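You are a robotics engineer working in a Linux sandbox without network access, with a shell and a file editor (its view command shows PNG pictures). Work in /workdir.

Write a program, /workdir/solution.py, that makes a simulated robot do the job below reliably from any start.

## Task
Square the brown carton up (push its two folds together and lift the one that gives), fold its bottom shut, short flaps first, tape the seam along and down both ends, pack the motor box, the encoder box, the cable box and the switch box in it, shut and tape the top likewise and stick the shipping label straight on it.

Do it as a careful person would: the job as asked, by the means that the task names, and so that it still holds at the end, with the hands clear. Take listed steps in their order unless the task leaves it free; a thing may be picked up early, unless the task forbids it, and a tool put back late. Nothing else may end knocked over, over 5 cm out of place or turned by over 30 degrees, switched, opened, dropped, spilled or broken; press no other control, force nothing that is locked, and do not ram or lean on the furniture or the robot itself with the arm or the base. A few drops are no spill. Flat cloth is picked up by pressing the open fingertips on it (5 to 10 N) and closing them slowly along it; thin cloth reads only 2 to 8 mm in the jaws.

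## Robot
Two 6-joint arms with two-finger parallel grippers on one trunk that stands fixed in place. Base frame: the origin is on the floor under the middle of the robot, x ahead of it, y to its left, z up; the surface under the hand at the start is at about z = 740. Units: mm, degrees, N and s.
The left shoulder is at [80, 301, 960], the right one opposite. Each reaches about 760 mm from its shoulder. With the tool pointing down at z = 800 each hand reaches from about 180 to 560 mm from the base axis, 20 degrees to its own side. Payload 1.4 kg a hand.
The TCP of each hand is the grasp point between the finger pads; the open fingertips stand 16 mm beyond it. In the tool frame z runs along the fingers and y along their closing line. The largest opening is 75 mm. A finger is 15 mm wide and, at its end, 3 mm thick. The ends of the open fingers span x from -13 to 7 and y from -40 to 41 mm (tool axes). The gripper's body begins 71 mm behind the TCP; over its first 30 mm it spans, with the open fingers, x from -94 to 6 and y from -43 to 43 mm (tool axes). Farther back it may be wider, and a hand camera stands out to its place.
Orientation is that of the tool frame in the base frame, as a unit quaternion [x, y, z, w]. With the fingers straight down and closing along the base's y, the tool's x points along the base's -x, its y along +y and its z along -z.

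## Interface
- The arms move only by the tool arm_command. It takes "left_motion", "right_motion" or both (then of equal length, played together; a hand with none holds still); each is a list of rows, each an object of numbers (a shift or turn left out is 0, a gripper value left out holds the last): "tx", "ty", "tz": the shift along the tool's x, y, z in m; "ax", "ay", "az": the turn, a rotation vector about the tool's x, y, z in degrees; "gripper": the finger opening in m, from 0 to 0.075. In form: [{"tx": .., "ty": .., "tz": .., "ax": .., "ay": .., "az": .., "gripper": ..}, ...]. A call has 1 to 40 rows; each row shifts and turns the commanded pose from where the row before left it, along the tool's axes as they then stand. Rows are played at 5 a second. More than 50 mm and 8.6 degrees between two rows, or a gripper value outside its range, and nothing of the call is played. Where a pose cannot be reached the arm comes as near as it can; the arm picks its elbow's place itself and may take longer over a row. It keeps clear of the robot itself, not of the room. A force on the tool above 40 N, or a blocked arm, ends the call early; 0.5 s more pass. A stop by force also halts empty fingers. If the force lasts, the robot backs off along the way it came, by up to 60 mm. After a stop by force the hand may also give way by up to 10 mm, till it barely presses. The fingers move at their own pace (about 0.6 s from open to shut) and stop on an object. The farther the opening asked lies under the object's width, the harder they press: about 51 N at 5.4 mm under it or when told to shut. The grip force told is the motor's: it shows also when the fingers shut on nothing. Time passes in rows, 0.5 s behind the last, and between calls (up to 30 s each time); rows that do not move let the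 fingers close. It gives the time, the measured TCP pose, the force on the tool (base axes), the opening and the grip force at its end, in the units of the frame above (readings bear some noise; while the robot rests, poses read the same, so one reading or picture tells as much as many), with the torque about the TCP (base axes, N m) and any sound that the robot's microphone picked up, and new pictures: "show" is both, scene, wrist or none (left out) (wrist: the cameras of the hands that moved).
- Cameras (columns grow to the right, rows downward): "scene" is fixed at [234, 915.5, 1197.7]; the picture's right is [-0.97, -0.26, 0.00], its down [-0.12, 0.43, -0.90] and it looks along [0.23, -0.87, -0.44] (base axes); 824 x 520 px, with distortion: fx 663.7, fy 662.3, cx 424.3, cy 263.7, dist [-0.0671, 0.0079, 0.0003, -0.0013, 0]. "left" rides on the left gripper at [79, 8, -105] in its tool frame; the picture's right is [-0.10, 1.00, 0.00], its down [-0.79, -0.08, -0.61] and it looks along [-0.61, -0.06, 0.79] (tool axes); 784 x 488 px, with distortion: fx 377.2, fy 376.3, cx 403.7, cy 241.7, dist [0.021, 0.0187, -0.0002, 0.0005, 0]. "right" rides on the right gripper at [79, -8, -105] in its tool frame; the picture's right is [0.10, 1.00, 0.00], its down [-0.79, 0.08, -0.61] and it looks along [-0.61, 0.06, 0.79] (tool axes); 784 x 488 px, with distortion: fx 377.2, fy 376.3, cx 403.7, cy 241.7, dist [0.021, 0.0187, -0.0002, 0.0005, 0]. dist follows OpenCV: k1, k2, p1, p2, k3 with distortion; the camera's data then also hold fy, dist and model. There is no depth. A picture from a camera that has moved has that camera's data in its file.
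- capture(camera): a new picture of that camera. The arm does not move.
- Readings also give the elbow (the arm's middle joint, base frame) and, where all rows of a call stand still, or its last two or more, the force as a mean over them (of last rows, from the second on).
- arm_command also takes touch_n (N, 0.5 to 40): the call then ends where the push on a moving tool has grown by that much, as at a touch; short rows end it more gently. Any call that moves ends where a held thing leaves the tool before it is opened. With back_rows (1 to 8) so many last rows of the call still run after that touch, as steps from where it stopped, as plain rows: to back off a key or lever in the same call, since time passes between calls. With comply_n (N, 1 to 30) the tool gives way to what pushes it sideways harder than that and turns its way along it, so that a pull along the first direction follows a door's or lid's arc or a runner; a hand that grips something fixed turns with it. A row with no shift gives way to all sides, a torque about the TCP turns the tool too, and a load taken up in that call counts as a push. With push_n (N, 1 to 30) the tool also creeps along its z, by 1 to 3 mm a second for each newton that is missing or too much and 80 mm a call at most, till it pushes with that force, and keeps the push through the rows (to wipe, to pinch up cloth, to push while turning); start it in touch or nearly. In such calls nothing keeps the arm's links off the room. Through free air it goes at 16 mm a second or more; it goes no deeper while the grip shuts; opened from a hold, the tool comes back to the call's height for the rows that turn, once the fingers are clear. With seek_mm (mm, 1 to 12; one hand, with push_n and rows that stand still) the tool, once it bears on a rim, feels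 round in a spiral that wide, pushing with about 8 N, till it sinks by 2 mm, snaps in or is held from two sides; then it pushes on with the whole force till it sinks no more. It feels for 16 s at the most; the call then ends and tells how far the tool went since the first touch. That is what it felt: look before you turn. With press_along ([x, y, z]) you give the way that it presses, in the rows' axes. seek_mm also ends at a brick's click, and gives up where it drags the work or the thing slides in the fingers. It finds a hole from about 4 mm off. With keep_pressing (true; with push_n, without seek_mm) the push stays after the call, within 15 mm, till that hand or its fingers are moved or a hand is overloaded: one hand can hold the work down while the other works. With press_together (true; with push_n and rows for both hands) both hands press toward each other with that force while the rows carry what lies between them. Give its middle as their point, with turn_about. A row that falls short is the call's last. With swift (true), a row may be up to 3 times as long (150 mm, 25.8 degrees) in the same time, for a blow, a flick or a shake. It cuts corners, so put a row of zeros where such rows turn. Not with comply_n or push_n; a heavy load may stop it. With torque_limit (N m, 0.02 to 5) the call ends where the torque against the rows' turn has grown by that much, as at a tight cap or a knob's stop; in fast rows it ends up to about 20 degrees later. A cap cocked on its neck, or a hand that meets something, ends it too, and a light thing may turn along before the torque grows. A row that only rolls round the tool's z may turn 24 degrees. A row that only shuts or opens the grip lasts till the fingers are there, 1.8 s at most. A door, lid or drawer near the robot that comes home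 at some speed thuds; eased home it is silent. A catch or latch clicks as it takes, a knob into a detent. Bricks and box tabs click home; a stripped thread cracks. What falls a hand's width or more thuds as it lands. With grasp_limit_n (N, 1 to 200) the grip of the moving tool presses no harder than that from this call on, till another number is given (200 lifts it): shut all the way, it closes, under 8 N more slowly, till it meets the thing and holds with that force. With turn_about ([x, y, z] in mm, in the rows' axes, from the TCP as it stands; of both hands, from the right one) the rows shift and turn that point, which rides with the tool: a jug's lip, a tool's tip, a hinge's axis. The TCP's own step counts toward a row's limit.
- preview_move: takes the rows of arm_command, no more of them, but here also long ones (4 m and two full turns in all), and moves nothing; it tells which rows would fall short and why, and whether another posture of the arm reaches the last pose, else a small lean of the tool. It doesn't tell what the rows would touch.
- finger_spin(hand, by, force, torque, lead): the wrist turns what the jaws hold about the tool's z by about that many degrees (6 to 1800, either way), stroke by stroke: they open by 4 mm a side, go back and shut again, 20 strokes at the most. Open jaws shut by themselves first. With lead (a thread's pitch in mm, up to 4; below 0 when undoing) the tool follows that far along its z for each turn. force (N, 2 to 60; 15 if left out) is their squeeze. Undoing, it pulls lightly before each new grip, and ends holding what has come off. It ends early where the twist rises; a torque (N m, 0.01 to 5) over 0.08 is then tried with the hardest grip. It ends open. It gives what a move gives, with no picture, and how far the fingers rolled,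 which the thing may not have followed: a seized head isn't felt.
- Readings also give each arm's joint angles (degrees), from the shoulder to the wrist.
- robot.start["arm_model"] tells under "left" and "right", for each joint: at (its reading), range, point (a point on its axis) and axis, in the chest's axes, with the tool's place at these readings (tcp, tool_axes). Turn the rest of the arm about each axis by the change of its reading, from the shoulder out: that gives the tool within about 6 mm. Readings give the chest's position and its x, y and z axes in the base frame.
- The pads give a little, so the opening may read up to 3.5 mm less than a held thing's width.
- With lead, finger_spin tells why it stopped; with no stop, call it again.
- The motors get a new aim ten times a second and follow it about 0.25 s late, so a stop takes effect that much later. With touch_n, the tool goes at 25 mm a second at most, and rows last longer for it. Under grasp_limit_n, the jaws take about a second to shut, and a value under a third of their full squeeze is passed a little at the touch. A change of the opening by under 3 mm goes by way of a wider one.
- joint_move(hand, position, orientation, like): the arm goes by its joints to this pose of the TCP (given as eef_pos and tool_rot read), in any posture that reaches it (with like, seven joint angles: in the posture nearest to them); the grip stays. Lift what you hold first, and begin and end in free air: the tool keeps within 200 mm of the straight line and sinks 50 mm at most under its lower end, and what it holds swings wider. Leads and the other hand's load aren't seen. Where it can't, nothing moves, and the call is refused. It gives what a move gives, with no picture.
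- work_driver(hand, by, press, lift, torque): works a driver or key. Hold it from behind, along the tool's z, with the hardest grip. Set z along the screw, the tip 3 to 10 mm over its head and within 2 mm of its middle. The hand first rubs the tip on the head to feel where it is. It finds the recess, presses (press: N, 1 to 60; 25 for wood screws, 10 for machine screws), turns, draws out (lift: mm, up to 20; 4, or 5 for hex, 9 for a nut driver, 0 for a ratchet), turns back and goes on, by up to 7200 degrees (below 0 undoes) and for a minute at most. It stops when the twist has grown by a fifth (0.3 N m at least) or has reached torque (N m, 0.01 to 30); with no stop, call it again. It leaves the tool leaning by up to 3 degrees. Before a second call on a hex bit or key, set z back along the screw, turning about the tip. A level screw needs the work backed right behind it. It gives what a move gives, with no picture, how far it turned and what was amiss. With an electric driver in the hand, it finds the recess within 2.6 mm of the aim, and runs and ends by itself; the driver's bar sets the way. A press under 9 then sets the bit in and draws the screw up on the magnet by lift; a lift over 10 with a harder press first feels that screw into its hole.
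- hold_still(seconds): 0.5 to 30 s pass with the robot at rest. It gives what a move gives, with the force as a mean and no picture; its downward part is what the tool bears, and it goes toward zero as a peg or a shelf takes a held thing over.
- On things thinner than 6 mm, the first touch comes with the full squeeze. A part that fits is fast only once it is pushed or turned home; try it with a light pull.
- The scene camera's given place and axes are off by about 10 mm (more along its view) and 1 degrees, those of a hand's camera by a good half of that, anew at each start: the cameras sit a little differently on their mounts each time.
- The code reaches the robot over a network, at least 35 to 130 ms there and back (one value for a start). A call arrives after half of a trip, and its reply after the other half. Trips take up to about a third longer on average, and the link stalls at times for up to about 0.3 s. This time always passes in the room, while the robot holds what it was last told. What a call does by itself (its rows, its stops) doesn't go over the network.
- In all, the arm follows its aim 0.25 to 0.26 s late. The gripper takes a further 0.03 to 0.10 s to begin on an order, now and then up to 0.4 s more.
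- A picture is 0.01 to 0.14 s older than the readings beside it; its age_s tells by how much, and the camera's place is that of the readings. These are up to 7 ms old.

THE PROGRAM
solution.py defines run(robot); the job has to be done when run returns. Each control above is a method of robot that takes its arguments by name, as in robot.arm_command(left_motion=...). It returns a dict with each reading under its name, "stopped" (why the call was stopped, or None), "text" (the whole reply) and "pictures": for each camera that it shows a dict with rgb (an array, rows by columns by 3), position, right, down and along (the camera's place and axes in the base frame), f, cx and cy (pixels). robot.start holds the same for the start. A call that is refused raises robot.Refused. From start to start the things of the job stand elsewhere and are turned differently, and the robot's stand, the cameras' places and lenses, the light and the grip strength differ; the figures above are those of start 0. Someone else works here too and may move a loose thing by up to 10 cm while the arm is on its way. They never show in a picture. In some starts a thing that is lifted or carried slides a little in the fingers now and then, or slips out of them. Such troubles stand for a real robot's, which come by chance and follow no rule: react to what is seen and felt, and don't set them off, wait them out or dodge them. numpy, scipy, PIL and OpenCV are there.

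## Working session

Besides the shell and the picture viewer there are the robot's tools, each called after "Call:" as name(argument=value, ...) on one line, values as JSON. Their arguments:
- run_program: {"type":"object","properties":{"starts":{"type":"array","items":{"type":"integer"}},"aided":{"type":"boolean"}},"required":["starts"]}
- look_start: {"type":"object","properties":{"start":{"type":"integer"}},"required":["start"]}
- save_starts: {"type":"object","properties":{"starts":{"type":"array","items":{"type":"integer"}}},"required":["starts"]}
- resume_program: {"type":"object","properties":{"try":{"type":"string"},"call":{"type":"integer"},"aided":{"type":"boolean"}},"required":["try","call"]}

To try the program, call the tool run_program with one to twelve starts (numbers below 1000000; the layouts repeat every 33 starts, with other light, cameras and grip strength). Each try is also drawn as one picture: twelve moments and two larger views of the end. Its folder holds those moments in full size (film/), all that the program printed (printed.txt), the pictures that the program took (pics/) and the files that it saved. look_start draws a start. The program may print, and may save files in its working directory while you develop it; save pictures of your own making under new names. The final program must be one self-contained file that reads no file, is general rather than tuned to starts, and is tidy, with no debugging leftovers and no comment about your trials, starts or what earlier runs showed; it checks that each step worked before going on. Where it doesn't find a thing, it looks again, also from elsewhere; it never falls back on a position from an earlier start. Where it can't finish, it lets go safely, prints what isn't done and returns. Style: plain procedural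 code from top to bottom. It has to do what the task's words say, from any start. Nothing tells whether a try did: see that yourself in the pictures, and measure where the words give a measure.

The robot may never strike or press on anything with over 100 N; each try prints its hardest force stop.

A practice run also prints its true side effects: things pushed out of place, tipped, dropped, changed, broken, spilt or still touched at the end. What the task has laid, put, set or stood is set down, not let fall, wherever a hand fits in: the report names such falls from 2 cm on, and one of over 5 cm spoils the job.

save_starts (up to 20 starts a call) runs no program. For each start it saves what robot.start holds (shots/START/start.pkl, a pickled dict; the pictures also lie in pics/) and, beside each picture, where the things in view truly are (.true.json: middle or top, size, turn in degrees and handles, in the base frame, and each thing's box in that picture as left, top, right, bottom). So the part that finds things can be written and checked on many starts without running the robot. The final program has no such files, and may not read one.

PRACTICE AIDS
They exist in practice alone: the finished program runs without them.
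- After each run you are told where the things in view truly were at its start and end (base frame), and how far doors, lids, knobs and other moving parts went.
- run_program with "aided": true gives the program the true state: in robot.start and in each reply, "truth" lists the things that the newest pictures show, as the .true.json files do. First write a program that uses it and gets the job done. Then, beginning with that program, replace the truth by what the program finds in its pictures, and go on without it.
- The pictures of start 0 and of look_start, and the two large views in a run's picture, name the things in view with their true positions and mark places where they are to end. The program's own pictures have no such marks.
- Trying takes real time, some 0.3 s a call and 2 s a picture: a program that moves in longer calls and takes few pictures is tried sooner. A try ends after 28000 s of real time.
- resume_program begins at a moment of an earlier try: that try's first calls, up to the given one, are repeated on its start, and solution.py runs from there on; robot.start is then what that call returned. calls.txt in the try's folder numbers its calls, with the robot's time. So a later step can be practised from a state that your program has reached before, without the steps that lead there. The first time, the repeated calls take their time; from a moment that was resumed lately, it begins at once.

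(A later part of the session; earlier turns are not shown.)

```bash
cd /workdir && cat src/tape.py src/job.py
```

```text
# ---------------------------------------------------------------- tape gun
# The gun's own frame has its origin in the middle of the handle, x toward the roller and z up as it lies.

GUN_GRASP = vec(45, 0, -9)
TOOL_IN_GUN = turn(Y, -12) @ np.diag([1.0, -1.0, -1.0])
ROLLER = TOOL_IN_GUN.T @ (vec(235, -33.5, 0) - GUN_GRASP)
GUN_WEIGHT = (4.2 * Z, TOOL_IN_GUN.T @ (vec(110, 5, -3) - GUN_GRASP))
GUN_PARTS = np.array([(x, 0, 0, 18) for x in (-45, -15, 75, 195)] + [(230, -28, z, 18) for z in (-14, 14)]
                     + [(133 + x, 25.5 + y, 0, 32) for x in (-20, 20) for y in (-20, 20)])
GUN_BALLS = [(*TOOL_IN_GUN.T @ (part[:3] - GUN_GRASP), part[3]) for part in GUN_PARTS]
GUN_BLOCKS, ROLL, HANDLE_WIDTH = ("roll", "handle", "roller"), vec(133, 25.5, 0), 21.8


def over_handle(handle, yaw, height):
    """The pose for shifting the gun; it leans as the gun's first place calls for."""
    return handle + 16 * heading(yaw) + height * Z, leaning(yaw, np.interp(state["gun_at_first"][0][0], (250, 430), (-12, 12)))


def lying_gun_pose(handle, yaw, lift=0.0):
    frame = turn(Z, yaw)
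    return handle + (29 + lift) * Z + frame @ GUN_GRASP, frame @ TOOL_IN_GUN


def gun_path(goal, goal_yaw):
    """Places of the gun on its way to another one, turning about its roll."""
    handle, yaw = state["gun"]
    start, end = handle + turn(Z, yaw) @ ROLL, goal + turn(Z, goal_yaw) @ ROLL
    return [(start + t * (end - start) - turn(Z, yaw + t * (goal_yaw - yaw)) @ ROLL, yaw + t * (goal_yaw - yaw)) for t in np.linspace(0, 1, 6)]


def gun_points(handle, yaw):
    return (handle + 29 * Z + GUN_PARTS[:, :3] @ turn(Z, yaw).T)[None]


def gun_is_ready(handle, yaw):
    """Whether the gun, lying so, is out of the carton's way and can be taken up for taping."""
    roll = handle + turn(Z, yaw) @ ROLL
    return (roll[1] < -325 and gaps_to(state["needed"][1:], gun_points(handle, yaw), GUN_PARTS[:, 3]).min() > 0
            and fits("right", [lying_gun_pose(handle, yaw, lift) for lift in (0, 110, 170)], 60, GUN_BLOCKS, -4))


def gun_parking():
    """A place near the gun's own at which it is ready."""
    handle, yaw = state["gun"]
    roll = handle + turn(Z, yaw) @ ROLL
    options = [(abs(angle - 54) + np.hypot(dx, dy) / 3, angle, dx, dy) for angle in range(42, 71, 4)
               for dx in range(-100, 101, 20) for dy in (0, -15, -30, -50, -70)]
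    least = min(room_gaps(gun_points(handle, yaw), GUN_PARTS[:, 3], ("table", *GUN_BLOCKS)).min() - 1, 10)
    for _, angle, dx, dy in sorted(options):
        spot = vec(roll[0] + dx, min(roll[1], -338) + dy, TABLE)
        goal = spot - turn(Z, angle) @ ROLL
        safe = spot[1] > state["table_edge"] + 55 and spot[0] > state["gun_at_first"][0][0] + 25
        if (safe and all(gun_is_ready(goal + 8 * way * Y, angle + 3 * way) for way in (-1, 1))
                and all(room_gaps(gun_points(*place), GUN_PARTS[:, 3], ("table", *GUN_BLOCKS)).min() > least
                        and fits("right", [over_handle(*place, height) for height in (26, 130)], 66, GUN_BLOCKS, -4)
                        for place in gun_path(goal, angle))):
            return goal, angle
    raise Failed("there is no room for the tape gun")


def grasp_gun(hover, near, at_handle):
    swing(right=hover, grips={"right": 64})
    require_still_there(["right"], GUN_RED, "gun red", *state["gun"], "tape gun")
    move(speed=120, right=[near, at_handle])
    state["gun_touched"] = True
    grip(right=0)
    dev_note('gun width', opening("right"))
    state["gun_held"] = abs(opening("right") - HANDLE_WIDTH) < 3
    if not state["gun_held"]:
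        grip(right=64)
        raise Failed("the fingers missed the tape gun's handle")


def shift_gun(goal, goal_yaw):
    """Move and turn the gun as it lies on the table."""
    path = gun_path(goal, goal_yaw)
    grasp_gun(*(over_handle(*path[0], height) for height in (130, 45, 26)))
    try:
        state["load"]["right"] = (4.2 * Z, vec(-100, 0, 0))
        move(speed=110, spin=33, right=[over_handle(*place, 34) for place in path] + [over_handle(*path[-1], 28)])
        note_gun(goal, goal_yaw)
    finally:
        state["load"]["right"], state["gun_held"] = None, False
        move(right=(vec(*aim("right")[0][:2], TABLE + 26), aim("right")[1]))
        grip(right=64)
    move(right=over_handle(*path[-1], 130))


def take_gun():
    grasp_gun(*(lying_gun_pose(*state["gun"], lift) for lift in (110, 20, -2)))
    state["load"]["right"], state["carried"]["right"] = GUN_WEIGHT, GUN_BALLS
    for name in GUN_BLOCKS:
        del state["room"][name]
    move(speed=120, right=lying_gun_pose(*state["gun"], 170))


def holds_gun():
    return state["gun_held"] and opening("right") > HANDLE_WIDTH - 6


def lay_gun_down():
    handle, yaw = state["gun"]
    swing(right=lying_gun_pose(handle, yaw, 170))
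    move(speed=120, right=lying_gun_pose(handle, yaw, 16))
    move(speed=40, right=lying_gun_pose(handle, yaw, -1))
    state["load"]["right"], state["carried"]["right"], state["gun_held"] = None, [], False
    move(right=lying_gun_pose(handle, yaw, -2))
    grip(right=60)
    note_gun(handle, yaw)
    move(right=lying_gun_pose(handle, yaw, 110))


def roller_pose(middle, yaw, top, along, height, lean, forward=0.0, down=0.0):
    """The gun upright over the seam, its roller so far along it from the middle and above the top, pushing."""
    t, a = -heading(yaw), np.radians(lean)
    x, y = -np.cos(a) * Z - np.sin(a) * t, np.sin(a) * Z - np.cos(a) * t
    R = np.column_stack([x, y, cross(x, y)]) @ TOOL_IN_GUN
    spot = middle + along * t + (top + height - TABLE) * Z + 0.7 * max(down, 0) * heading(yaw + 90)
    return pressing("right", at(spot, R, ROLLER), forward * t - down * Z, ROLLER)


def lay_tape(middle, yaw, top):
    """Roll one strip up the right wall, along the seam and down the left wall, while the left hand holds the flaps.

    Returns the stretches on which no tape was heard to run off the roll."""
    (u, v), bare = axes_of(yaw), []

    def roll(*points, speed=50, stretch=None):
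        state["heard"] = ""
        move(speed=speed, right=[roller_pose(middle, yaw, top, *point) for point in points])
        if stretch and "rip" not in state["heard"]:
            bare.append(stretch)
        spot = tip("right", ROLLER)
        dev_roll(points[-1], middle, yaw, top)
        return (middle - spot) @ u, spot[2] - top

    def steady(push=0.0, lift=0.0, aside=0.0):
        spot = middle + (top + 2 + lift - TABLE) * Z - 30 * u + (28 + aside) * v
        return pressing("left", at(spot, leaning(-90, 55, -42)), -push * (Z + 0.2 * u))

    swing(right=roller_pose(middle, yaw, top, -185, 40, 0))
    _, height = roll((-170, -62, 0), speed=130)
    wall, _ = roll((-136, -124 - height, 0, 7), speed=60)
    _, height = roll((wall, -30, 0, 7, -0.5))
    roll((wall, -39 - height, 0, 7, -0.5), stretch="the right end")
    dev('tape_up')
    along, _ = roll((wall - 6, -5, 0), (wall - 6, 22, 2), (wall + 11, 24, 4), speed=80)
    roll((2 * (wall + 9) - along, 12, 4, 0, 8))
    dev('tape_over')
    roll((-10, 12, 10, 0, 8), speed=60, stretch="the right half of the seam")
    dev('tape_half')
    off = far_flap_pose(middle, yaw, top, 90, gap=2)
    move(speed=100, left=[off, shifted(off, 20 * Z - 20 * u)])
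    move(left=steady(lift=30, aside=75), grips={"left": 0})
    along, _ = roll((40, 12, 25, 0, 8), (95, 12, 38, 0, 8), speed=70, stretch="the left half of the seam")
    move(left=steady(lift=18))
    move(speed=60, left=steady(20))
    roll((95 + wall + 245 - along, 12, 42, 0, 8))
    dev('tape_edge')
    _, height = roll((wall + 247, 14, 44), (wall + 259, 22, 46), (wall + 280, 18, 48), (wall + 280, -14, 50), speed=80)
    roll((wall + 270, -30 - height, 50, -7))
    dev('tape_wall')
    roll((wall + 270, -64, 46, -7), stretch="the left end")
    dev('tape_end')
    roll((wall + 272, -58, 46), (165, -54, 40), (195, -42, 32), (230, -22, 22), speed=100)
    dev('tape_cut')
    move(left=[steady(), steady(lift=40, aside=40)])
    return bare


# ---------------------------------------------------------------- the job

TRIES = 4


def station(xs, y, yaw, along, half_width):
    """The first of these places at which the carton, reaching so far along itself, keeps clear of the instruction board."""
    rim = block(np.linspace(*along, 15), np.linspace(-half_width, half_width, 9), (20,))
    x = next((x for x in xs if gaps_to([state["room"]["board", 0]], placed(rim, (x, y, yaw))[None], 0).min() > 12), xs[-1])
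    return vec(x, y, TABLE)


def plan_room():
    """Choose where the carton is to lie and stand, and note which part of the table it and the hands need."""
    middle, yaw = state["planned_for"] = state["carton"]
    square = station(np.arange(np.clip(middle[0] - 45, 400, 435), 355, -5), 20, SQUARE_YAW, (-150, 260), 136)
    state.update(square=square, flat=square - 55 * Y)
    for end, x in (("bottom", 405), ("top", 430)):
        state[end] = station(np.arange(x, x - 35, -5), -10, TAPING_YAW, (-124, 124), 89)
    state["needed"] = [(vec(600, -200, 0), 0, 500, 375, 900), (square + vec(25, 135, 0), 0, 65, 140, 900),
                       (state["flat"], SQUARE_YAW, 216, 146, 900), (state["flat"] + 15 * X, SQUARE_YAW, 262, 45, 900)]
    state["needed"] += [(middle + t * (state["flat"] - middle), yaw + t * (SQUARE_YAW - yaw), 205 + 8 * t, 134 + 8 * t, 900)
                        for t in np.linspace(0, 1, 6)]


def make_gun_ready():
    for _ in range(3):
        find_gun(state["room"]["roll"][0])
        dev_gun()
        if gun_is_ready(*state["gun"]):
            return
        shift_gun(*gun_parking())
    raise Failed("the tape gun does not stay where it is put")


def put_gun_back():
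    goal, goal_yaw = state["gun_at_first"]
    for _ in range(3):
        find_gun(state["room"]["roll"][0])
        dev_gun()
        if np.linalg.norm(state["gun"][0] - goal) < 20 and abs(state["gun"][1] - goal_yaw) < 10:
            return
        shift_gun(goal, goal_yaw)
    raise Failed("the tape gun does not stay where it is put")


def make_room():
    """Move the tape gun and the boxes out of the way of the carton."""
    plan_room()
    find_lost_boxes()
    rest("left")
    make_gun_ready()
    rest("right")
    for _ in range(12):
        names = [name for name in BOX_SIZE if in_the_way(name, *state["room"][name][:2])]
        if not names:
            return
        move_a_box(names)
    raise Failed("the boxes are still in the way")


def bring_flat():
    """Drag the flat carton to where both hands can push hard on its folds."""
    for off, turned in ((18, 5), (25, 7), (35, 9)):
        middle, yaw = carton(*OPENINGS)
        if OPENINGS[state["stage"]] > 10 or np.linalg.norm(middle - state["flat"]) < off and abs(yaw - SQUARE_YAW) < turned:
            return
        if np.linalg.norm(middle - state["planned_for"][0]) > 40:
            make_room()
        drag_flat(middle, yaw, state["flat"])
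        note_carton(state["stage"], state["flat"], SQUARE_YAW)
        state["planned_for"] = state["carton"]
    raise Failed("the flat carton does not follow the fingers")


def square_up():
    bring_flat()
    (middle, yaw), angle = state["carton"], OPENINGS[state["stage"]]
    if state["stage"] == "a tube":
        return
    fold = take_folds(middle, yaw, angle)
    if angle < 10:
        crack_open(fold, yaw)
    raise_walls(fold, yaw, angle if angle > 10 else 45)
    note_carton("a tube", vec(*fold[:2], TABLE) + LONG / 2 * heading(yaw), yaw)
    carton(*OPENINGS)
    require(state["stage"] == "a tube", "the carton did not stay square")


def bring_to(station_name, slack=1.0):
    """Slide the carton to a station, held a little under its top."""
    goal, goal_yaw = state[station_name], SQUARE_YAW if station_name == "square" else TAPING_YAW
    off, turned = slack * (vec(25, 6) if station_name == "square" else vec(14, 3.5))
    height = (UPRIGHT_TOP if state["stage"].endswith("top") else INVERTED_TOP) - 38
    for _ in range(4):
        middle, yaw = carton()
        if np.linalg.norm(middle - goal) < off and abs(yaw - goal_yaw) < turned:
            return
        slide(middle, yaw, goal, goal_yaw, height, *((1.5, 9) if state["packed"] else (0.7, 6)))
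        note_carton(state["stage"], goal, goal_yaw)
    raise Failed("the carton does not go where it is pushed")


def turn_over(before, after, below, ahead, grasp):
    carton(before, after)
    if state["stage"] == before:
        bring_to("square", slack=1.45)
        quarter_turn(*state["carton"], below, ahead, grasp)
        note_carton(after, state["square"], SQUARE_YAW)
        carton()


def fold_short(end, top):
    bring_to("square")
    fold_short_flaps(*carton(), top, end == "top")
    note_carton(f"half shut at the {end}", *state["carton"])
    require(not flaps_stand(find_carton(state["stage"]), end, "open", "half shut"), "a short flap sprang back up")


def shut_and_tape(end, top):
    half_shut, shut = f"half shut at the {end}", f"shut at the {end}"
    carton(half_shut, shut)
    if state["jammed"]:
        fold_short(end, top)
    make_gun_ready()
    bring_to(end)
    fold_long_flaps(*carton(), top, end == "top")
    note_carton(shut, *state["carton"])
    find_carton(shut, sides=["right"])
    take_gun()
    bare = lay_tape(*state["carton"], top)
    rest("left")
    lay_gun_down()
    require(not bare, "no tape went on " + " and ".join(bare))
    require(not flaps_stand(find_carton(shut), end, "half shut", "shut"), "the tape does not hold the flaps")


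def pack(name):
    bring_to("square")
    rest("right")
    find_lost_boxes()
    for _ in range(8):
        if name in state["packed"]:
            return
        taking = best_grasp(name, *state["room"][name][:2], PACKING_GRASPS)
        if taking is None:
            move_a_box([name])
        elif pick_box(name, *taking):
            lower_into_carton(name, taking[1])
            note_carton(state["stage"], *state["carton"])
    raise Failed(f"the {name} cannot be taken up")


JOB = [("finding the things", survey), ("making room", make_room), ("squaring the carton", square_up),
       ("turning its bottom up", turn_over, "a tube", "open at the bottom", 89, 136, (10, 0)),
       ("folding the short bottom flaps", fold_short, "bottom", INVERTED_TOP),
       ("shutting and taping the bottom", shut_and_tape, "bottom", INVERTED_TOP),
       ("sliding the carton back", bring_to, "square"),
       ("turning it on its side", turn_over, "shut at the bottom", "lying on its side", 136, 89, (0, 0)),
       ("turning it upright", turn_over, "lying on its side", "open at the top", 89, 54, (-24, 8)),
       *((f"packing the {name}", pack, name) for name in BOX_SIZE),
       ("folding the short top flaps", fold_short, "top", UPRIGHT_TOP),
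       ("shutting and taping the top", shut_and_tape, "top", UPRIGHT_TOP),
       ("putting the tape gun back", put_gun_back), ("sliding the carton back", bring_to, "square"),
       ("taking the label", take_label), ("laying it on the carton", lay_label), ("pressing it down", press_label),
       ("clearing the hands", rest)]


def let_go():
    """Take the hands out of the way and put down what they hold."""
    state["seen"] = False
    if state["box"] and not holds_box():
        state["box"], state["carried"]["left"], state["lost_at"] = None, [], vec(*tip("left")[:2], TABLE)
    if state["gun_held"] and not holds_gun():
        state["gun_held"], state["carried"]["right"], state["load"]["right"] = False, [], None
        note_gun(*state["gun"])
    get_clear()
    with suppress(Failed):
        if state["gun_held"]:
            lay_gun_down()
        if state["box"]:
            set_box_down(*state["box"])


def persist(step, *arguments):
    for _ in range(TRIES):
        try:
            step(*arguments)
            return True
        except Exception as trouble:
            print(f"Trouble: {trouble}.")
            let_go()
    return False


def run(robot):
    begin(robot)
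    for k, (_, *step) in enumerate(JOB):
        if not persist(*step):
            print("Not done: " + "; ".join(name for name, *_ in JOB[k:]) + ".")
            return
    print("The carton is packed, taped and labelled.")
```

```bash
cd /workdir && cat src/carton.py
```

```text
# ---------------------------------------------------------------- squaring and moving the carton

LONG, WIDE = 240.0, 170.0  # from fold to fold
SQUARE_YAW, TAPING_YAW = -90.0, -35.0
FINGER_EDGE = vec(7, 0, 14)


def axes_of(yaw):
    """Level directions along the carton's length (to the robot's right) and across it (away from the robot)."""
    return heading(yaw), heading(yaw + 90)


def apart(local=FINGERTIP):
    return np.linalg.norm(tip("right", local) - tip("left", local))


def require_held(span, local=FINGERTIP, tolerance=20):
    """Check that the fingertips stand as far apart as the carton between them is long."""
    dev_note('apart', apart(local), span)
    require(abs(apart(local) - span) < tolerance, "the hands have no hold of the carton")


def reaching(side, spot, R, axis, local=FINGERTIP):
    """The pose at a spot, leant about an axis as far as the arm's reach calls for."""
    poses = [at(spot, turn(axis, lean) @ R, local) for lean in range(0, 41, 2)]
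    return max(poses, key=lambda pose: min(margin(side, *pose), 14))


def right_fold(fold, yaw, angle):
    return fold + (LONG + WIDE * np.cos(np.radians(angle))) * heading(yaw) + WIDE * np.sin(np.radians(angle)) * Z


def squeeze_poses(fold, yaw, angle, push, straddle=False, gap=0.0, lift=0.0):
    """Both hands on the carton's two folds, with the short walls raised to an angle; fold is the left one.

    The flat carton gives only if the left fingertip pushes low on its fold and the right finger overhangs the other."""
    u, frame, rise = heading(yaw), turn(Z, yaw + 90), np.clip((angle - 15) / 45, 0, 1)
    corner = right_fold(fold, yaw, angle)
    along = unit(corner - fold)
    spot = fold - (3 + 2 * rise + gap) * u + (7 * rise - 5 + lift) * Z
    left = pressing("left", reaching("left", spot, frame @ turn(X, -24 - 12 * rise) @ DOWN, u), push * along - min(push, 4 - 3 * rise) * Z)
    if straddle:
        outer = vec(0, -37.5, 14)
        spot = corner + (6 - 10 * np.clip((90 - angle) / 20, 0, 1)) * u - 15 * Z
        return {"left": left, "right": pressing("right", at(spot, frame @ turn(X, 20) @ leaning(0, 25), outer), -push * along, outer)}
    spot = corner + (6 + gap) * u + (lift - 9 - 6 * rise) * Z
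    return {"left": left, "right": pressing("right", reaching("right", spot, frame @ turn(X, 19 * rise - 4) @ DOWN, u), -push * along)}


def left_fold(middle, yaw, angle=0):
    return middle - (LONG + WIDE * np.cos(np.radians(angle))) / 2 * heading(yaw) + 4 * Z


def fingertips_on(side, point, roll=0):
    """The closed fingertips on a level face, tilted as the distance calls for; tilted by over 45 degrees they would slip."""
    out = point - SHOULDER[side]
    R = leaning(bearing(out), np.interp(np.hypot(*out[:2]), (420, 630), (10, 40)), roll)
    return at(point, R, (5 * np.cos(np.radians(roll)), 0, 15))


def drag_flat(middle, yaw, goal):
    """Drag the flat carton over the table under the fingertips of both hands."""
    beyond_middle = np.clip(320 - middle[0] + 130 * abs(heading(yaw)[0]), 0, 100)

    def spot(side, t):
        u, v = axes_of(yaw + t * (SQUARE_YAW - yaw))
        return middle + t * (goal - middle) - SIGN[side] * 130 * u + beyond_middle * v + 9 * Z

    def hands(t, lift=0.0, push=0.0, pull=0.0):
        return {side: pressing(side, fingertips_on(side, spot(side, t) + lift * Z), pull * unit(spot(side, 1) - spot(side, 0)) - push * Z)
                for side in SIDES}

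    swing(grips={"left": 0, "right": 0}, **hands(0, 50))
    move(speed=60, **both([hands(0, -3), hands(0, 0, 6)]))
    move(speed=80, **both([hands(t, 0, 6, 2.7) for t in np.linspace(0.1, 1, 6)]))
    move(speed=120, **both([hands(1), hands(1, 50)]))


def rising(fold, yaw, angles, most, torque):
    """Waypoints that raise the short walls through these angles, pushing so as to put this torque (N m) on the folds."""
    return both([squeeze_poses(fold, yaw, angle, min(most, 10 * torque / np.sin(np.radians(angle)))) for angle in angles])


def take_folds(middle, yaw, angle):
    """Set the closed fingertips on the two folds of the carton as it lies; returns the left fold."""
    fold, gap, low = left_fold(middle, yaw, angle), 9 + angle / 3, max(angle - 6, 1.4)
    swing(grips={"left": 0, "right": 0}, **squeeze_poses(fold, yaw, low, 0, gap=gap, lift=110))
    if angle == 0:
        require_still_there(SIDES, FLAT_CARTON, "card", middle, yaw, "carton")
    move(**squeeze_poses(fold, yaw, low, 0, gap=gap, lift=14))
    move(speed=30, **squeeze_poses(fold, yaw, low, 0, gap=gap, lift=-5))
    move(speed=50, **squeeze_poses(fold, yaw, low, 6))
    require_held(np.linalg.norm(right_fold(fold, yaw, angle) - fold) + 6, tolerance=20 + angle / 2)
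    return fold


def crack_open(fold, yaw):
    """Push the two folds together and lift the right one; push harder for as long as the carton stays flat."""
    for push, torque in ((21, 0.68), (25, 0.85)):
        move(speed=70, **both([squeeze_poses(fold, yaw, 8, now) for now in (6, push, push, push)]))
        move(speed=40, **rising(fold, yaw, (11, 14, 17, 20, 23, 26), push, torque))
        dev('26')
        move(speed=80, **rising(fold, yaw, (30, 35, 40, 45), push, 0.6))
        dev_note('cracked', push, apart())
        if apart() < 400:
            return
        move(speed=80, **rising(fold, yaw, (35, 25, 15, 8), 7, torque))
    move(speed=50, **both([squeeze_poses(fold, yaw, 1.4, 4), squeeze_poses(fold, yaw, 1.4, 0, gap=9)]))
    raise Failed("the carton does not give")


def raise_walls(fold, yaw, first):
    """Raise the short walls from an angle on, and bend them past square so that they stay."""
    u, frame, inner = heading(yaw), turn(Z, yaw + 90), vec(0, 39, 14)

    def astride(angle, push=0.0):
        return squeeze_poses(fold, yaw, angle, push, straddle=True)

    def on_top(angle, down, along=0.0):
        spot = right_fold(fold, yaw, angle) - 68 * u + 3 * Z
        R = frame @ turn(X, np.interp(angle, (94, 125), (20, 3))) @ leaning(0, 25)
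        return pressing("right", at(spot, R, inner), -down * Z - along * u, inner)

    move(speed=80, **rising(fold, yaw, range(first + 5, 91, 5), 17, 0.45))
    dev('arc')
    require_held(292, tolerance=30)
    wait(2)
    move(speed=150, **both([squeeze_poses(fold, yaw, angle, push) for angle, push in ((70, 1.5), (50, 0.5), (35, 0), (20, 0))]))
    dev('back')
    seat = astride(22)["right"]
    move(right=[shifted(aim("right"), 15 * u + 60 * Z), shifted(seat, 15 * u + 80 * Z)])
    grip(2, right=75)
    move(speed=100, right=shifted(seat, 10 * u))
    dev('seat')
    move(speed=120, **both([astride(angle, 3) for angle in (27, 35, 45, 55, 65, 75, 85, 94)]))
    dev('94')
    move(speed=60, right=on_top(94, 7, 2))
    move(left=[shifted(aim("left"), 50 * Z - 30 * u), REST["left"]])
    dev('top')
    move(speed=100, right=[on_top(100, 7, 1.5), on_top(110, 6.5, 0.5), on_top(120, 5), on_top(128, 5), on_top(135, 5)])
    dev('135')
    wait(3)
    move(speed=100, right=[on_top(125, 2), on_top(112, 1), on_top(100, 0), shifted(on_top(90, 0), 50 * Z)])


def wall_hold(side, point, yaw, pitch, gap=0.0, push=0.0):
    """Both open fingertips on a short wall; the fingers stand 34 degrees off its normal and are pitched about it."""
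    u, v = axes_of(yaw)
    n, a, b = SIGN[side] * u, np.radians(34), np.radians(pitch)
    R = tool(np.cos(a) * n + np.sin(a) * (np.cos(b) * v - np.sin(b) * Z), n)
    return pressing(side, at(point - (LONG / 2 + 4 + gap) * n, R, FINGER_EDGE), push * (n + 0.08 * Z), FINGER_EDGE)


def quarter_turn(middle, yaw, below, ahead, grasp):
    """Take the carton by its short walls and roll it away from the robot by 90 degrees, onto the station.

    below and ahead tell how far it reaches from its walls' middle, grasp where it is held (ahead, up).
    Two fingertips on each wall keep it from swivelling and from folding up under the squeeze."""
    def hold(t, lift=0.0, gap=0.0, push=0.0, ease=0.0):
        a, heading_now = np.radians(90 * t), yaw + (SQUARE_YAW - yaw) * t
        point = middle + (state["square"] - middle) * t + (below * np.cos(a) + ahead * np.sin(a) + lift) * Z
        point = point + turn(heading(heading_now), -90 * t) @ (grasp[0] * heading(heading_now + 90) + grasp[1] * Z)
        pitch = np.interp(middle[0], (360, 440), (35, 29)) + 90 * t - ease
        return {side: wall_hold(side, point, heading_now, pitch, gap, push) for side in SIDES}

    swing(grips={"left": 75, "right": 75}, **hold(0, 60, 55))
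    move(**hold(0, 0, 28))
    move(speed=60, **hold(0, push=7))
    dev('held')
    require_held(248, FINGER_EDGE)
    move(speed=120, spin=30, **both([hold(t, 12, push=7) for t in np.linspace(0, 1, 13)]))
    dev('turned')
    move(speed=40, **hold(1, -3, push=7))
    dev('down')
    require_held(248, FINGER_EDGE)
    move(speed=80, **both([hold(1, 0, 25), hold(1, 25, 55, ease=15), hold(1, 70, 90, ease=40)]))


def slide(middle, yaw, goal, goal_yaw, height, drag=0.7, squeeze=6):
    """Slide the standing carton to another place and heading between two closed fingertips."""
    def hold(t, gap=0.0, push=0.0):
        u, v = axes_of(yaw + (goal_yaw - yaw) * t)
        poses = {}
        for side, spread, pitch, roll in (("left", 55, 95, 90), ("right", 62, 42, -60)):
            n, a, b = SIGN[side] * u, np.radians(spread), np.radians(pitch)
            R = tool(np.cos(a) * n + np.sin(a) * (np.cos(b) * v - np.sin(b) * Z), n) @ turn(Z, roll)
            spot = middle + (goal - middle) * t + (height - TABLE) * Z - (LONG / 2 + 6 + gap) * n
            poses[side] = pressing(side, at(spot, R), push * n - (t > 0) * (push > 0) * drag * SIGN[side] * np.sign(goal_yaw - yaw) * v)
        return poses

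    swing(grips={"left": 0, "right": 0}, **hold(0, 28))
    move(speed=50, **both([hold(0, -4), hold(0, push=2), hold(0, push=squeeze)]))
    require_held(252)
    move(speed=90, spin=25, **both([hold(t, push=squeeze) for t in np.linspace(0, 1, 9)[1:]]))
    dev('slid')
    dev_note('slid', apart())
    move(speed=80, **hold(1, 26))


# ---------------------------------------------------------------- flaps

def on_flap(hinge, inward, angle, radius, gap):
    """A point off the outer face of a flap that is bent in by an angle, and that face's normal."""
    a = np.radians(angle)
    normal = np.sin(a) * Z - np.cos(a) * inward
    return hinge + radius * (np.sin(a) * inward + np.cos(a) * Z) + gap * normal, normal


def bending(angle):
    """The share of its full resistance that a flap puts up at an angle."""
    return min(1.0, (angle + 2) / 17)


def fold_short_flaps(middle, yaw, top, packed):
    """Bend the short flaps far in and hold them, so that they spring back to about level; boxes stop the right one early."""
    u, _ = axes_of(yaw)

    def hands(angle, push=0.0, radius=58, gap=8):
        poses = {}
        for side in SIDES:
            n, own = SIGN[side] * u, min(angle, 107) if packed and side == "right" else angle
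            tilt = np.radians(np.interp(own, (90, 150), (30, 16)))
            spot, normal = on_flap(middle + (top - 6.5 - TABLE) * Z - LONG / 2 * n, n, own, radius, gap)
            poses[side] = pressing(side, at(spot, tool(np.sin(tilt) * n - np.cos(tilt) * Z, -n), (-3, 0, 13)),
                                   -push * normal - 5 * (own < angle and push > 0) * Z)
        return poses

    swing(grips={"left": 0, "right": 0}, **hands(0, radius=85, gap=65))
    move(**hands(0, gap=22))
    move(speed=100, **both([hands(angle, 4.3 * bending(angle)) for angle in (0, *np.linspace(15, 154, 10))]))
    dev('short')
    wait(5)
    move(speed=120, **both([hands(angle) for angle in (134, 112, 90, 70)] + [hands(45, radius=75, gap=35)]))
    move(**{side: shifted(aim(side), vec(0, 90 * SIGN[side], 30)) for side in SIDES})


def far_flap_pose(middle, yaw, top, angle, push=0.0, along=-45, radius=66, gap=3, width=44):
    """The left hand astride the far flap: the pad of its outer finger bends it, the other lands on the near flap."""
    u, v = axes_of(yaw)
    spot, normal = on_flap(middle + (top - 2.5 - TABLE) * Z + along * u + 86.5 * v, -v, angle, radius, gap)
    return pressing("left", at(spot - width / 2 * v, leaning(yaw, 40)), -push * normal)


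def fold_long_flaps(middle, yaw, top, packed):
    """Shut the near flap, then the far one; the left hand stays to hold both.

    While the near one is pushed, the left hand braces the empty carton at its far flap. On the packed carton it
    presses the right short flap, which would stand in the way, down on the boxes."""
    u, v = axes_of(yaw)

    def near(angle, push=0.0, radius=62, gap=5, pull=0.0, tilt=50 if packed else 40):
        spot, normal = on_flap(middle + (top - 2.5 - TABLE) * Z + 12 * u - 86.5 * v, v, angle, radius, gap)
        return pressing("right", at(spot, leaning(yaw + 101, tilt, 40)), pull * v - push * normal)

    def near_held(push=17.0, pull=0.0):
        return near(90, push, gap=2, pull=pull, tilt=39)

    def far(angle, push=0.0, **how):
        return far_flap_pose(middle, yaw, top, angle, push, **how)

    def brace(push=0.0, radius=45, gap=3):
        return far(0, push, along=10, radius=radius, gap=gap, width=60)

    def hold_down(angle, push=0.0, gap=5):
        spot, _ = on_flap(middle + (top - 6.5 - TABLE) * Z + LONG / 2 * u + 36 * v, -u, angle, 62, gap)
        return pressing("left", at(spot, leaning(yaw, 29), (-3, 0, 13)), -push * Z)

    angles = (0, 8, 16, 24, 32, 40, 50, 60, 70, 80, 90)
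    pushes = [near(a, 7.5 * bending(a)) for a in angles[:-2]] + [near(80, 9, gap=3), near(90, 11, gap=2)]
    if packed:
        swing(grips={"left": 0, "right": 0}, left=shifted(hold_down(60), 85 * Z), right=near(0, radius=100, gap=50))
        move(speed=130, left=hold_down(60, gap=20), right=near(0, gap=20))
        move(speed=70, left=[hold_down(70, 2), hold_down(90, 4), hold_down(106, 17)])
        move(speed=60, right=pushes)
        move(speed=130, left=[hold_down(95), shifted(hold_down(90), 110 * Z)])
        move(left=far(0, radius=125, gap=14), grips={"left": 44})
        move(speed=110, left=far(0, radius=61, gap=12), right=near_held())
    else:
        swing(grips={"left": 60, "right": 0}, left=brace(radius=135, gap=22), right=near(0, radius=100, gap=50))
        move(left=brace(gap=22), right=near(0, gap=20))
        move(speed=60, left=[brace(max(7 * bending(a) * np.cos(np.radians(a + 12)), 0.7)) for a in angles], right=pushes)
        move(speed=110, left=[far(0, along=10, gap=10), far(0, gap=10)], right=near_held(), grips={"left": 44})
    dev('near90')
    angles = (0, 8, 16, 26, 38, 50, 65, 80)
    move(speed=70, left=[far(a, 8.5 * bending(a)) for a in angles],
         right=[near_held(pull=7 * bending(a) * np.cos(np.radians(a))) for a in angles])
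    dev('far80')
    move(speed=60, left=far(90, 18, gap=2))
    dev_note('held flaps', tip("left")[2] - top, tip("right")[2] - top)
    state["jammed"] = max(tip(side)[2] for side in SIDES) > top + 16
    require(not state["jammed"], "the long flaps did not go down")
    off = near_held(0)
    move(speed=150, right=[off, shifted(off, 40 * Z - 20 * v), shifted(off, 70 * Z - 150 * v)])
```

```bash
cd /workdir && cat src/motion.py
```

```text
from contextlib import suppress

import cv2
import numpy as np
from scipy.spatial.transform import Rotation

# ---------------------------------------------------------------- geometry

X, Y, Z = np.eye(3)
DOWN = np.diag([-1.0, 1.0, -1.0])
TABLE = 740.0
SIDES = ("left", "right")
SIGN = {"left": 1.0, "right": -1.0}
OTHER = {"left": "right", "right": "left"}


class Failed(Exception):
    """A step of the job did not work."""


class OutOfReach(Failed):
    """The robot cut a move short to keep clear of itself."""


def require(condition, trouble):
    if not condition:
        raise Failed(trouble)


def vec(*values):
    return np.array(values, float)


def unit(v):
    return v / np.linalg.norm(v)


def from_rotvec(degrees):
    return cv2.Rodrigues(np.radians(degrees))[0]


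def turn(axis, degrees):
    return from_rotvec(axis * degrees)


def rotvec(R):
    return np.degrees(Rotation.from_matrix(R).as_rotvec())


def cross(a, b):
    return vec(a[1] * b[2] - a[2] * b[1], a[2] * b[0] - a[0] * b[2], a[0] * b[1] - a[1] * b[0])


def heading(degrees):
    return vec(np.cos(np.radians(degrees)), np.sin(np.radians(degrees)), 0)


def bearing(v):
    return np.degrees(np.arctan2(v[1], v[0]))


def wrap(degrees, period=360.0):
    return (degrees + period / 2) % period - period / 2


def tool(along, camera_side):
    """Tool orientation with the fingers along one direction and the camera toward another."""
    z = unit(np.asarray(along, float))
    x = unit(camera_side - z * np.dot(camera_side, z))
    return np.column_stack([x, cross(z, x), z])


def leaning(azimuth, tilt, roll=0):
    """Tool orientation with the fingers tilted from straight down toward an azimuth, the camera under them."""
    return turn(Z, azimuth) @ turn(Y, -tilt) @ DOWN @ turn(Z, roll)


def shifted(pose, shift):
    return pose[0] + shift, pose[1]


def at(point, R, local=(0, 0, 13)):
    """The tool pose that puts a point given in the tool frame on a point of the room."""
    return np.asarray(point, float) - R @ np.asarray(local, float), R


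# ---------------------------------------------------------------- arm model

SHOULDER = {"left": vec(60, 300, 960), "right": vec(60, -300, 960)}
UPPER_ARM, FOREARM, FOREARM_BEND, WRIST_LINK, HAND, TCP_OFFSET = 264.0, 252.2, 13.75, 74.0, 166.3, 44.0
FINGERTIP = vec(0, 0, 13)
JOINT_LOW = vec(-148, -88, 16, -88, -88, -118)
JOINT_HIGH = vec(148, 118, 175, 88, 88, 118)
JOINT_STIFFNESS = vec(80, 80, 80, 10, 10, 10)  # N m per radian
JOINT_SAG = vec(0, 0.11, 0.05, 0.55, 0.55, 0)  # degrees per N m that the motors do not read
# An arm's errors: the zeros of its joints, the place of its shoulder, its sag, and its camera's place and turn.
ZEROS, SEAT, SAG, CAMERA_PLACE, CAMERA_TURN = slice(0, 6), slice(6, 9), 9, slice(10, 13), slice(13, 16)

state = {}


def shoulder_of(side):
    return SHOULDER[side] + state["errors"][side][SEAT]


def unread(q, errors):
    """How much farther the joints have turned than their motors read."""
    upper, fore, slope, yaw = np.radians((q[1], q[1] + q[2] - FOREARM_BEND, q[1] + q[2] + q[3], q[4]))
    wrist = (0.8 + 0.63 * np.cos(yaw)) * np.sin(slope)
    elbow = wrist + 4.45 * np.sin(fore)
    weight = vec(0, elbow + 7.25 * np.sin(upper), elbow, wrist, 0.63 * np.cos(slope) * np.sin(yaw), 0)
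    return errors[ZEROS] + (1 + errors[SAG]) * JOINT_SAG * weight


def joints_for(side, p, R):
    """Azimuth, shoulder, elbow, pitch, yaw and roll for a tool pose; the elbow goes under its limit out of reach."""
    w = p - HAND * R[:, 2] - TCP_OFFSET * R[:, 0] - shoulder_of(side)
    azimuth = bearing(w)
    out, across, z = heading(azimuth), heading(azimuth + 90), R[:, 2]
    slope = (np.arctan2(z @ out, z[2]) + np.pi / 4) % (2 * np.pi) - np.pi / 4
    x0 = cross(across, np.sin(slope) * out + np.cos(slope) * Z)
    roll = np.arctan2(R[:, 0] @ cross(z, x0), R[:, 0] @ x0)
    a = w @ out - 20 - WRIST_LINK * np.sin(slope)
    b = w[2] - WRIST_LINK * np.cos(slope)
    c = (a * a + b * b - UPPER_ARM ** 2 - FOREARM ** 2) / (2 * UPPER_ARM * FOREARM)
    bend = np.arccos(np.clip(c, -1, 1))
    shoulder = np.degrees(np.arctan2(a, b) - np.arctan2(FOREARM * np.sin(bend), UPPER_ARM + FOREARM * np.cos(bend)))
    elbow = np.degrees(bend) + FOREARM_BEND
    return vec(azimuth, shoulder, elbow - 100 * max(c - 1, 0), np.degrees(slope) - shoulder - elbow,
               np.degrees(np.arcsin(np.clip(z @ across, -1, 1))), np.degrees(roll))


def pose_for(side, q):
    def link(angle):
        return np.sin(np.radians(angle)) * heading(q[0]) + np.cos(np.radians(angle)) * Z

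    slope = q[1] + q[2] + q[3]
    w = (shoulder_of(side) + 20 * heading(q[0]) + UPPER_ARM * link(q[1])
         + FOREARM * link(q[1] + q[2] - FOREARM_BEND) + WRIST_LINK * link(slope))
    R = turn(Z, q[0]) @ turn(Y, slope) @ turn(X, -q[4]) @ turn(Z, q[5])
    return w + HAND * R[:, 2] + TCP_OFFSET * R[:, 0], R


def margin(side, p, R):
    """Degrees that the tightest joint has left at a tool pose; negative out of reach."""
    q = joints_for(side, p, R) - state["errors"][side][ZEROS]
    return min((q - JOINT_LOW).min(), (JOINT_HIGH - q).min())


def give(side, q, push, local):
    """How far the joints give, in degrees, when a point of the tool pushes with a force."""
    places = [p + R @ local for p, R in (pose_for(side, q + step) for step in np.r_[np.zeros((1, 6)), 0.01 * np.eye(6)])]
    torques = (np.array(places[1:]) - places[0]) @ push / 1000 / np.radians(0.01)
    return np.degrees(torques / JOINT_STIFFNESS)


def pressing(side, pose, push, local=FINGERTIP):
    """The pose to ask of the soft arm so that it stands at this pose while a point of the tool pushes with a force."""
    check_reach(side, [pose])
    q = joints_for(side, *pose)
    return pose_for(side, q + give(side, q, push, local))


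# ---------------------------------------------------------------- motion

def read_pose(side):
    r = state["reading"]
    return np.array(r[side + "_eef_pos"], float), Rotation.from_quat(r[side + "_tool_rot"]).as_matrix()


def read_joints(side):
    a, s = state["reading"][side + "_joint angles"], SIGN[side]
    return vec(-s * a[0], a[1], a[3], a[4], s * (a[5] - 90), -s * a[6])


def measured(side):
    """Where the tool truly is: the motors' readings, corrected by the calibration."""
    q = read_joints(side)
    return pose_for(side, q + unread(q, state["errors"][side]))


def resync(side):
    state["aim"][side], state["sent"][side] = measured(side), read_pose(side)


def opening(side):
    return state["reading"][side + "_gripper_width"]


def force(side):
    r = state["reading"]
    return np.array(r.get(side + "_mean force", r[side + "_wrist_force"]), float)


def aim(side):
    return state["aim"][side]


def camera_axes(shot):
    return np.column_stack([shot["right"], shot["down"], shot["along"]])


def begin(robot):
    state.update(robot=robot, reading=robot.start, aim={}, sent={}, room={}, mount={}, load=dict.fromkeys(SIDES),
                 errors={side: np.zeros(16) for side in SIDES}, carried={side: [] for side in SIDES},
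                 greys={side: [] for side in SIDES}, heard="", size={}, box=None, packed=[], tried=[], jumbled=False, jammed=False,
                 gun_held=False, gun_touched=False)
    for side in SIDES:
        resync(side)
        (p, R), shot = pose_for(side, read_joints(side)), robot.start["pictures"][side]
        state["mount"][side] = R.T @ (shot["position"] - p), R.T @ camera_axes(shot)


def between(a, b, t):
    return a[0] + t * (b[0] - a[0]), a[1] @ from_rotvec(t * rotvec(a[1].T @ b[1]))


def check_reach(side, poses):
    for p, R in poses:
        require(margin(side, p, R) > -6, f"the {side} hand cannot reach {np.round(p)}")


def command_for(side, pose):
    """What to ask of the motors for a true tool pose, given the load in the hand and the calibration."""
    q, errors = joints_for(side, *pose), state["errors"][side]
    if state["load"][side]:
        q = q + give(side, q, *state["load"][side])
    return shifted(pose_for(side, np.clip(q - unread(q, errors), JOINT_LOW, JOINT_HIGH)), -errors[SEAT])


def step_between(a, b):
    return np.r_[a[1].T @ (b[0] - a[0]) / 1000, rotvec(a[1].T @ b[1])]


def order(control, **arguments):
    """Work a control of the robot; returns why it fell short, or None."""
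    try:
        reply = state["reading"] = control(**arguments)
    except state["robot"].Refused as why:
        return Failed(f"a move was refused: {why}")
    state["heard"] += reply.get("heard") or ""
    if reply["stopped"]:
        return Failed(f"a move was stopped: {reply['stopped']}")
    return OutOfReach("an arm could not go where it was sent") if "out of reach" in reply["text"] else None


def play(paths, grips=None, grip_at=0.0, **options):
    """Play one pose per row for each hand in paths."""
    for side, path in paths.items():
        check_reach(side, path)
    rows = {side: [] for side in paths}
    for poses in zip(*paths.values()):
        legs = {side: (state["sent"][side], command_for(side, pose)) for side, pose in zip(paths, poses)}
        steps = [step_between(*leg) for leg in legs.values()]
        parts = 1 + int(max(max(np.linalg.norm(s[:3]) / 0.0495, np.linalg.norm(s[3:]) / 8.5) for s in steps))
        for (side, (a, b)), pose in zip(legs.items(), poses):
            for k in range(parts):
                step = step_between(between(a, b, k / parts), between(a, b, (k + 1) / parts))
                rows[side].append(dict(zip(("tx", "ty", "tz", "ax", "ay", "az"), map(float, step))))
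            state["aim"][side], state["sent"][side] = pose, b
    for side, width in (grips or {}).items():
        rows[side][int(grip_at * len(rows[side]))]["gripper"] = float(np.clip(width, 0, 75)) / 1000
    for first in range(0, len(rows[side]), 40):
        motions = {side + "_motion": rows[side][first:first + 40] for side in rows}
        trouble = order(state["robot"].arm_command, **motions, **options)
        if trouble:
            for side in paths:
                resync(side)
            raise trouble


def move(speed=200, spin=39, grips=None, **arguments):
    """Move hands in straight lines through their waypoints, in step; speed in mm/s, spin in degrees/s."""
    ways = {side: arguments.pop(side) for side in SIDES if side in arguments}
    ways = {side: [aim(side)] + (way if isinstance(way, list) else [way]) for side, way in ways.items()}
    paths = {side: [] for side in ways}
    for k in range(1, max(map(len, ways.values()))):
        legs = {side: (way[min(k - 1, len(way) - 1)], way[min(k, len(way) - 1)]) for side, way in ways.items()}
        seconds = max(max(np.linalg.norm(b[0] - a[0]) / speed, np.linalg.norm(rotvec(a[1].T @ b[1])) / spin)
                      for a, b in legs.values())
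        count = max(1, int(np.ceil(seconds * 5)))
        for side, (a, b) in legs.items():
            paths[side] += [between(a, b, (i + 1) / count) for i in range(count)]
    play(paths, grips, **arguments)


def grip(rows=1, **widths):
    options = {key: widths.pop(key) for key in list(widths) if key not in SIDES}
    play({side: [aim(side)] * rows for side in widths}, widths, **options)


def both(poses):
    """Waypoints for move, from a list of poses by hand."""
    return {side: [pose[side] for pose in poses] for side in poses[0]}


def wait(seconds):
    order(state["robot"].hold_still, seconds=seconds)


def tip(side, local=FINGERTIP):
    p, R = measured(side)
    return p + R @ local


def picture(camera):
    return state["robot"].capture(camera=camera)["pictures"][camera]


# ---------------------------------------------------------------- free paths
# Arms, hands and what they carry are sets of balls (x, y, z, radius); the things in the room are upright blocks.

FINGER_BALLS = [(-4, 0, 6, 10), (-3, 3, -12, 11), (-26, 3, -14, 11), (-4, 6, -32, 13), (-26, 6, -32, 13), (-46, 6, -34, 12),
                (-6, 8, -54, 15), (-36, 8, -54, 15), (-64, 8, -55, 14)]
HAND_BALLS = ([(x, y, -86, 21) for x in (-10, -44, -78) for y in (-27, 0, 27)] + [(-44, 0, z, 33) for z in (-120, -150, -180)]
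              + [(84, 0, -112, 28), (50, 0, -120, 11), (20, 0, -127, 11)])
REST = {"left": (vec(290, 330, 1040), leaning(-25, 25)), "right": (vec(290, -330, 1040), leaning(25, 25))}
FIXTURES = {"table": (vec(500, 0, 0), 0, 600, 900, TABLE), "platform": (vec(0, 0, 0), 0, 166, 430, 875),
            **{side + " shoulder": (SHOULDER[side], 0, 52, 52, 1000) for side in SIDES}}


def body(side, joints, widths):
    """The balls of one arm for each row of joint angles and finger openings."""
    a = np.radians(joints)
    slope = a[:, 1] + a[:, 2] + a[:, 3]

    def link(angle):
        return np.column_stack([np.sin(angle) * np.cos(a[:, 0]), np.sin(angle) * np.sin(a[:, 0]), np.cos(angle)])

    shoulder = shoulder_of(side) + 20 * link(np.full(len(a), np.pi / 2))
    elbow = shoulder + UPPER_ARM * link(a[:, 1])
    bend = elbow + FOREARM * link(a[:, 1] + a[:, 2] - np.radians(FOREARM_BEND))
    wrist = bend + WRIST_LINK * link(slope)
    links = ([shoulder + t * (elbow - shoulder) for t in (0.5, 0.75, 1)]
             + [bend - back * link(a[:, 1] + a[:, 2]) for back in range(0, 246, 35)]
             + [(bend + wrist) / 2] + [wrist + out * link(slope - np.pi / 2) for out in (0, 25, 50, 72)])
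    R = (Rotation.from_euler("ZYX", np.column_stack([a[:, 0], slope, -a[:, 4]])) * Rotation.from_rotvec(a[:, 5:] * Z)).as_matrix()
    hand = np.array([(x, s * y, z, r) for x, y, z, r in FINGER_BALLS for s in (1, -1)] + HAND_BALLS + state["carried"][side], float)
    spread = np.r_[np.tile((0.5, -0.5), len(FINGER_BALLS)), np.zeros(len(hand) - 2 * len(FINGER_BALLS))]
    local = hand[:, :3] + vec(TCP_OFFSET, 0, HAND) + np.outer(widths, spread)[..., None] * Y
    placed = wrist[:, None] + local @ R.transpose(0, 2, 1)
    return np.concatenate([placed, np.stack(links, 1)], 1), np.r_[hand[:, 3], [38] * 12, [33] * 4]


def gaps_to(blocks, points, radii):
    """For each row of balls, how far it stays from each block (middle, yaw, half length, half width, top)."""
    gaps = []
    for middle, yaw, half_length, half_width, top in blocks:
        d = points - middle
        over = np.stack([abs(d @ heading(yaw)) - half_length, abs(d @ heading(yaw + 90)) - half_width, points[..., 2] - top])
        gaps.append((np.linalg.norm(np.maximum(over, 0), axis=0) + np.minimum(over.max(0), 0) - radii).min(1))
    return np.column_stack(gaps)


def room_gaps(points, radii, ignore=()):
    return gaps_to([block for name, block in {**FIXTURES, **state["room"]}.items() if name not in ignore], points, radii)


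def fits(side, poses, width, ignore=(), gap=-2.0):
    """Whether a hand reaches all these poses without touching anything but the things named."""
    if any(margin(side, *pose) < 2 for pose in poses):
        return False
    joints = np.array([joints_for(side, *pose) for pose in poses])
    return room_gaps(*body(side, joints, np.full(len(poses), width)), ignore).min() > gap


def gaps_along(joints, widths, moving):
    bodies = {side: body(side, joints[side], widths[side]) for side in SIDES}
    (a, ra), (b, rb) = bodies.values()
    squares = (a * a).sum(2)[:, :, None] + (b * b).sum(2)[:, None] - 2 * a @ b.transpose(0, 2, 1)
    between_arms = (np.sqrt(np.maximum(squares, 0)) - ra[:, None] - rb).min((1, 2))
    return np.column_stack([between_arms] + [room_gaps(*bodies[side]) for side in moving])


def free_path(ends, widths, moving, clearance=24.0):
    """Joint angles from start to goal for both arms, bent by a random search till they clear the room and each other."""
    t = np.linspace(0, 1, 41)
    waves = np.sin(np.pi * np.outer(t, (1, 2, 3)))

    def path(bends):
        joints = {side: a + np.outer(t, b - a) for side, (a, b) in ends.items()}
        for side, bend in zip(moving, bends):
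            low, high = JOINT_LOW + state["errors"][side][ZEROS] + 1, JOINT_HIGH + state["errors"][side][ZEROS] - 1
            joints[side] = np.clip(joints[side] + waves @ bend, np.minimum(low, joints[side]), np.maximum(high, joints[side]))
        return joints

    bends = np.zeros((len(moving), 3, 6))
    gaps = gaps_along(path(bends), widths, moving)
    needed = np.minimum(clearance, np.minimum(gaps[0] - 2 + 60 * t[:, None], gaps[-1] - 2 + 60 * (1 - t[:, None])))

    def judge(bends):
        joints = path(bends)
        lack = np.maximum(needed - gaps_along(joints, widths, moving), 0)
        return lack.sum() + 0.03 * sum(np.linalg.norm(np.diff(joints[side], axis=0), axis=1).sum() for side in moving), lack.max()

    (best, lack), random, spare = judge(bends), np.random.default_rng(0), 0
    for _ in range(2500):
        if lack < 1 and spare <= 0:
            break
        trial = bends * random.choice((1, 1, 0.9)) + (random.normal(size=bends.shape) * random.choice((2, 6, 18))
                                                      * (random.random(bends.shape) < 0.3) / vec(1, 2, 3)[:, None])
        spare = 80 if lack >= 1 else spare - 1
        cost, trial_lack = judge(trial)
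        if cost < best:
            bends, best, lack = trial, cost, trial_lack
    require(lack < clearance - 4, "no free path for the arms")
    return path(bends)


def swing(grips=None, **goals):
    """Move hands to their goals on a path that keeps clear of everything."""
    for side, goal in goals.items():
        check_reach(side, [goal])
    starts = {side: joints_for(side, *(aim(side) if side in goals else measured(side))) for side in SIDES}
    ends = {side: (starts[side], joints_for(side, *goals[side]) if side in goals else starts[side]) for side in SIDES}
    widths = {side: (opening(side), (grips or {}).get(side, opening(side))) for side in SIDES}
    widths = {side: np.repeat((a, max(a, b), b), (12, 25, 4)) for side, (a, b) in widths.items()}
    joints = free_path(ends, widths, list(goals))
    ways = {side: [aim(side)] + [pose_for(side, q) for q in joints[side][1:-1]] + [goals[side]] for side in goals}
    rows = [0]
    for k in range(1, 40):
        steps = [step_between(way[rows[-1]], way[k + 1]) for way in ways.values()]
        turned = max(abs(joints[side][k + 1] - joints[side][rows[-1]]).max() for side in ways)
        if turned > 11 or any(np.linalg.norm(s[:3]) > 0.046 or np.linalg.norm(s[3:]) > 8 for s in steps):
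            rows.append(k)
    play({side: [way[k] for k in rows[1:] + [40]] for side, way in ways.items()}, grips, grip_at=0.35)


def rest(*sides):
    swing(**{side: REST[side] for side in sides or SIDES})


def settle(side):
    """After a stop the pose that the motors aim at is known only roughly; name it to them anew."""
    p, R = state["sent"][side]
    order(state["robot"].joint_move, hand=side, position=p.tolist(), orientation=Rotation.from_matrix(R).as_quat().tolist(),
          like=state["reading"][side + "_joint angles"])


def get_clear():
    """Draw both hands back and up from whatever they may touch."""
    state["aim"] = {side: measured(side) for side in SIDES}
    for back, up in ((25, 10), (25, 45), (0, 60)):
        poses = {side: (p - back * (not state["carried"][side]) * R[:, 2] + up * Z, R) for side, (p, R) in state["aim"].items()}
        poses = {side: pose if pose[0][2] < 1080 and margin(side, *pose) > 0 else aim(side) for side, pose in poses.items()}
        with suppress(Failed):
            move(speed=120, **poses)
    for side in SIDES:
        with suppress(Failed):
            rest(side)
            settle(side)
```

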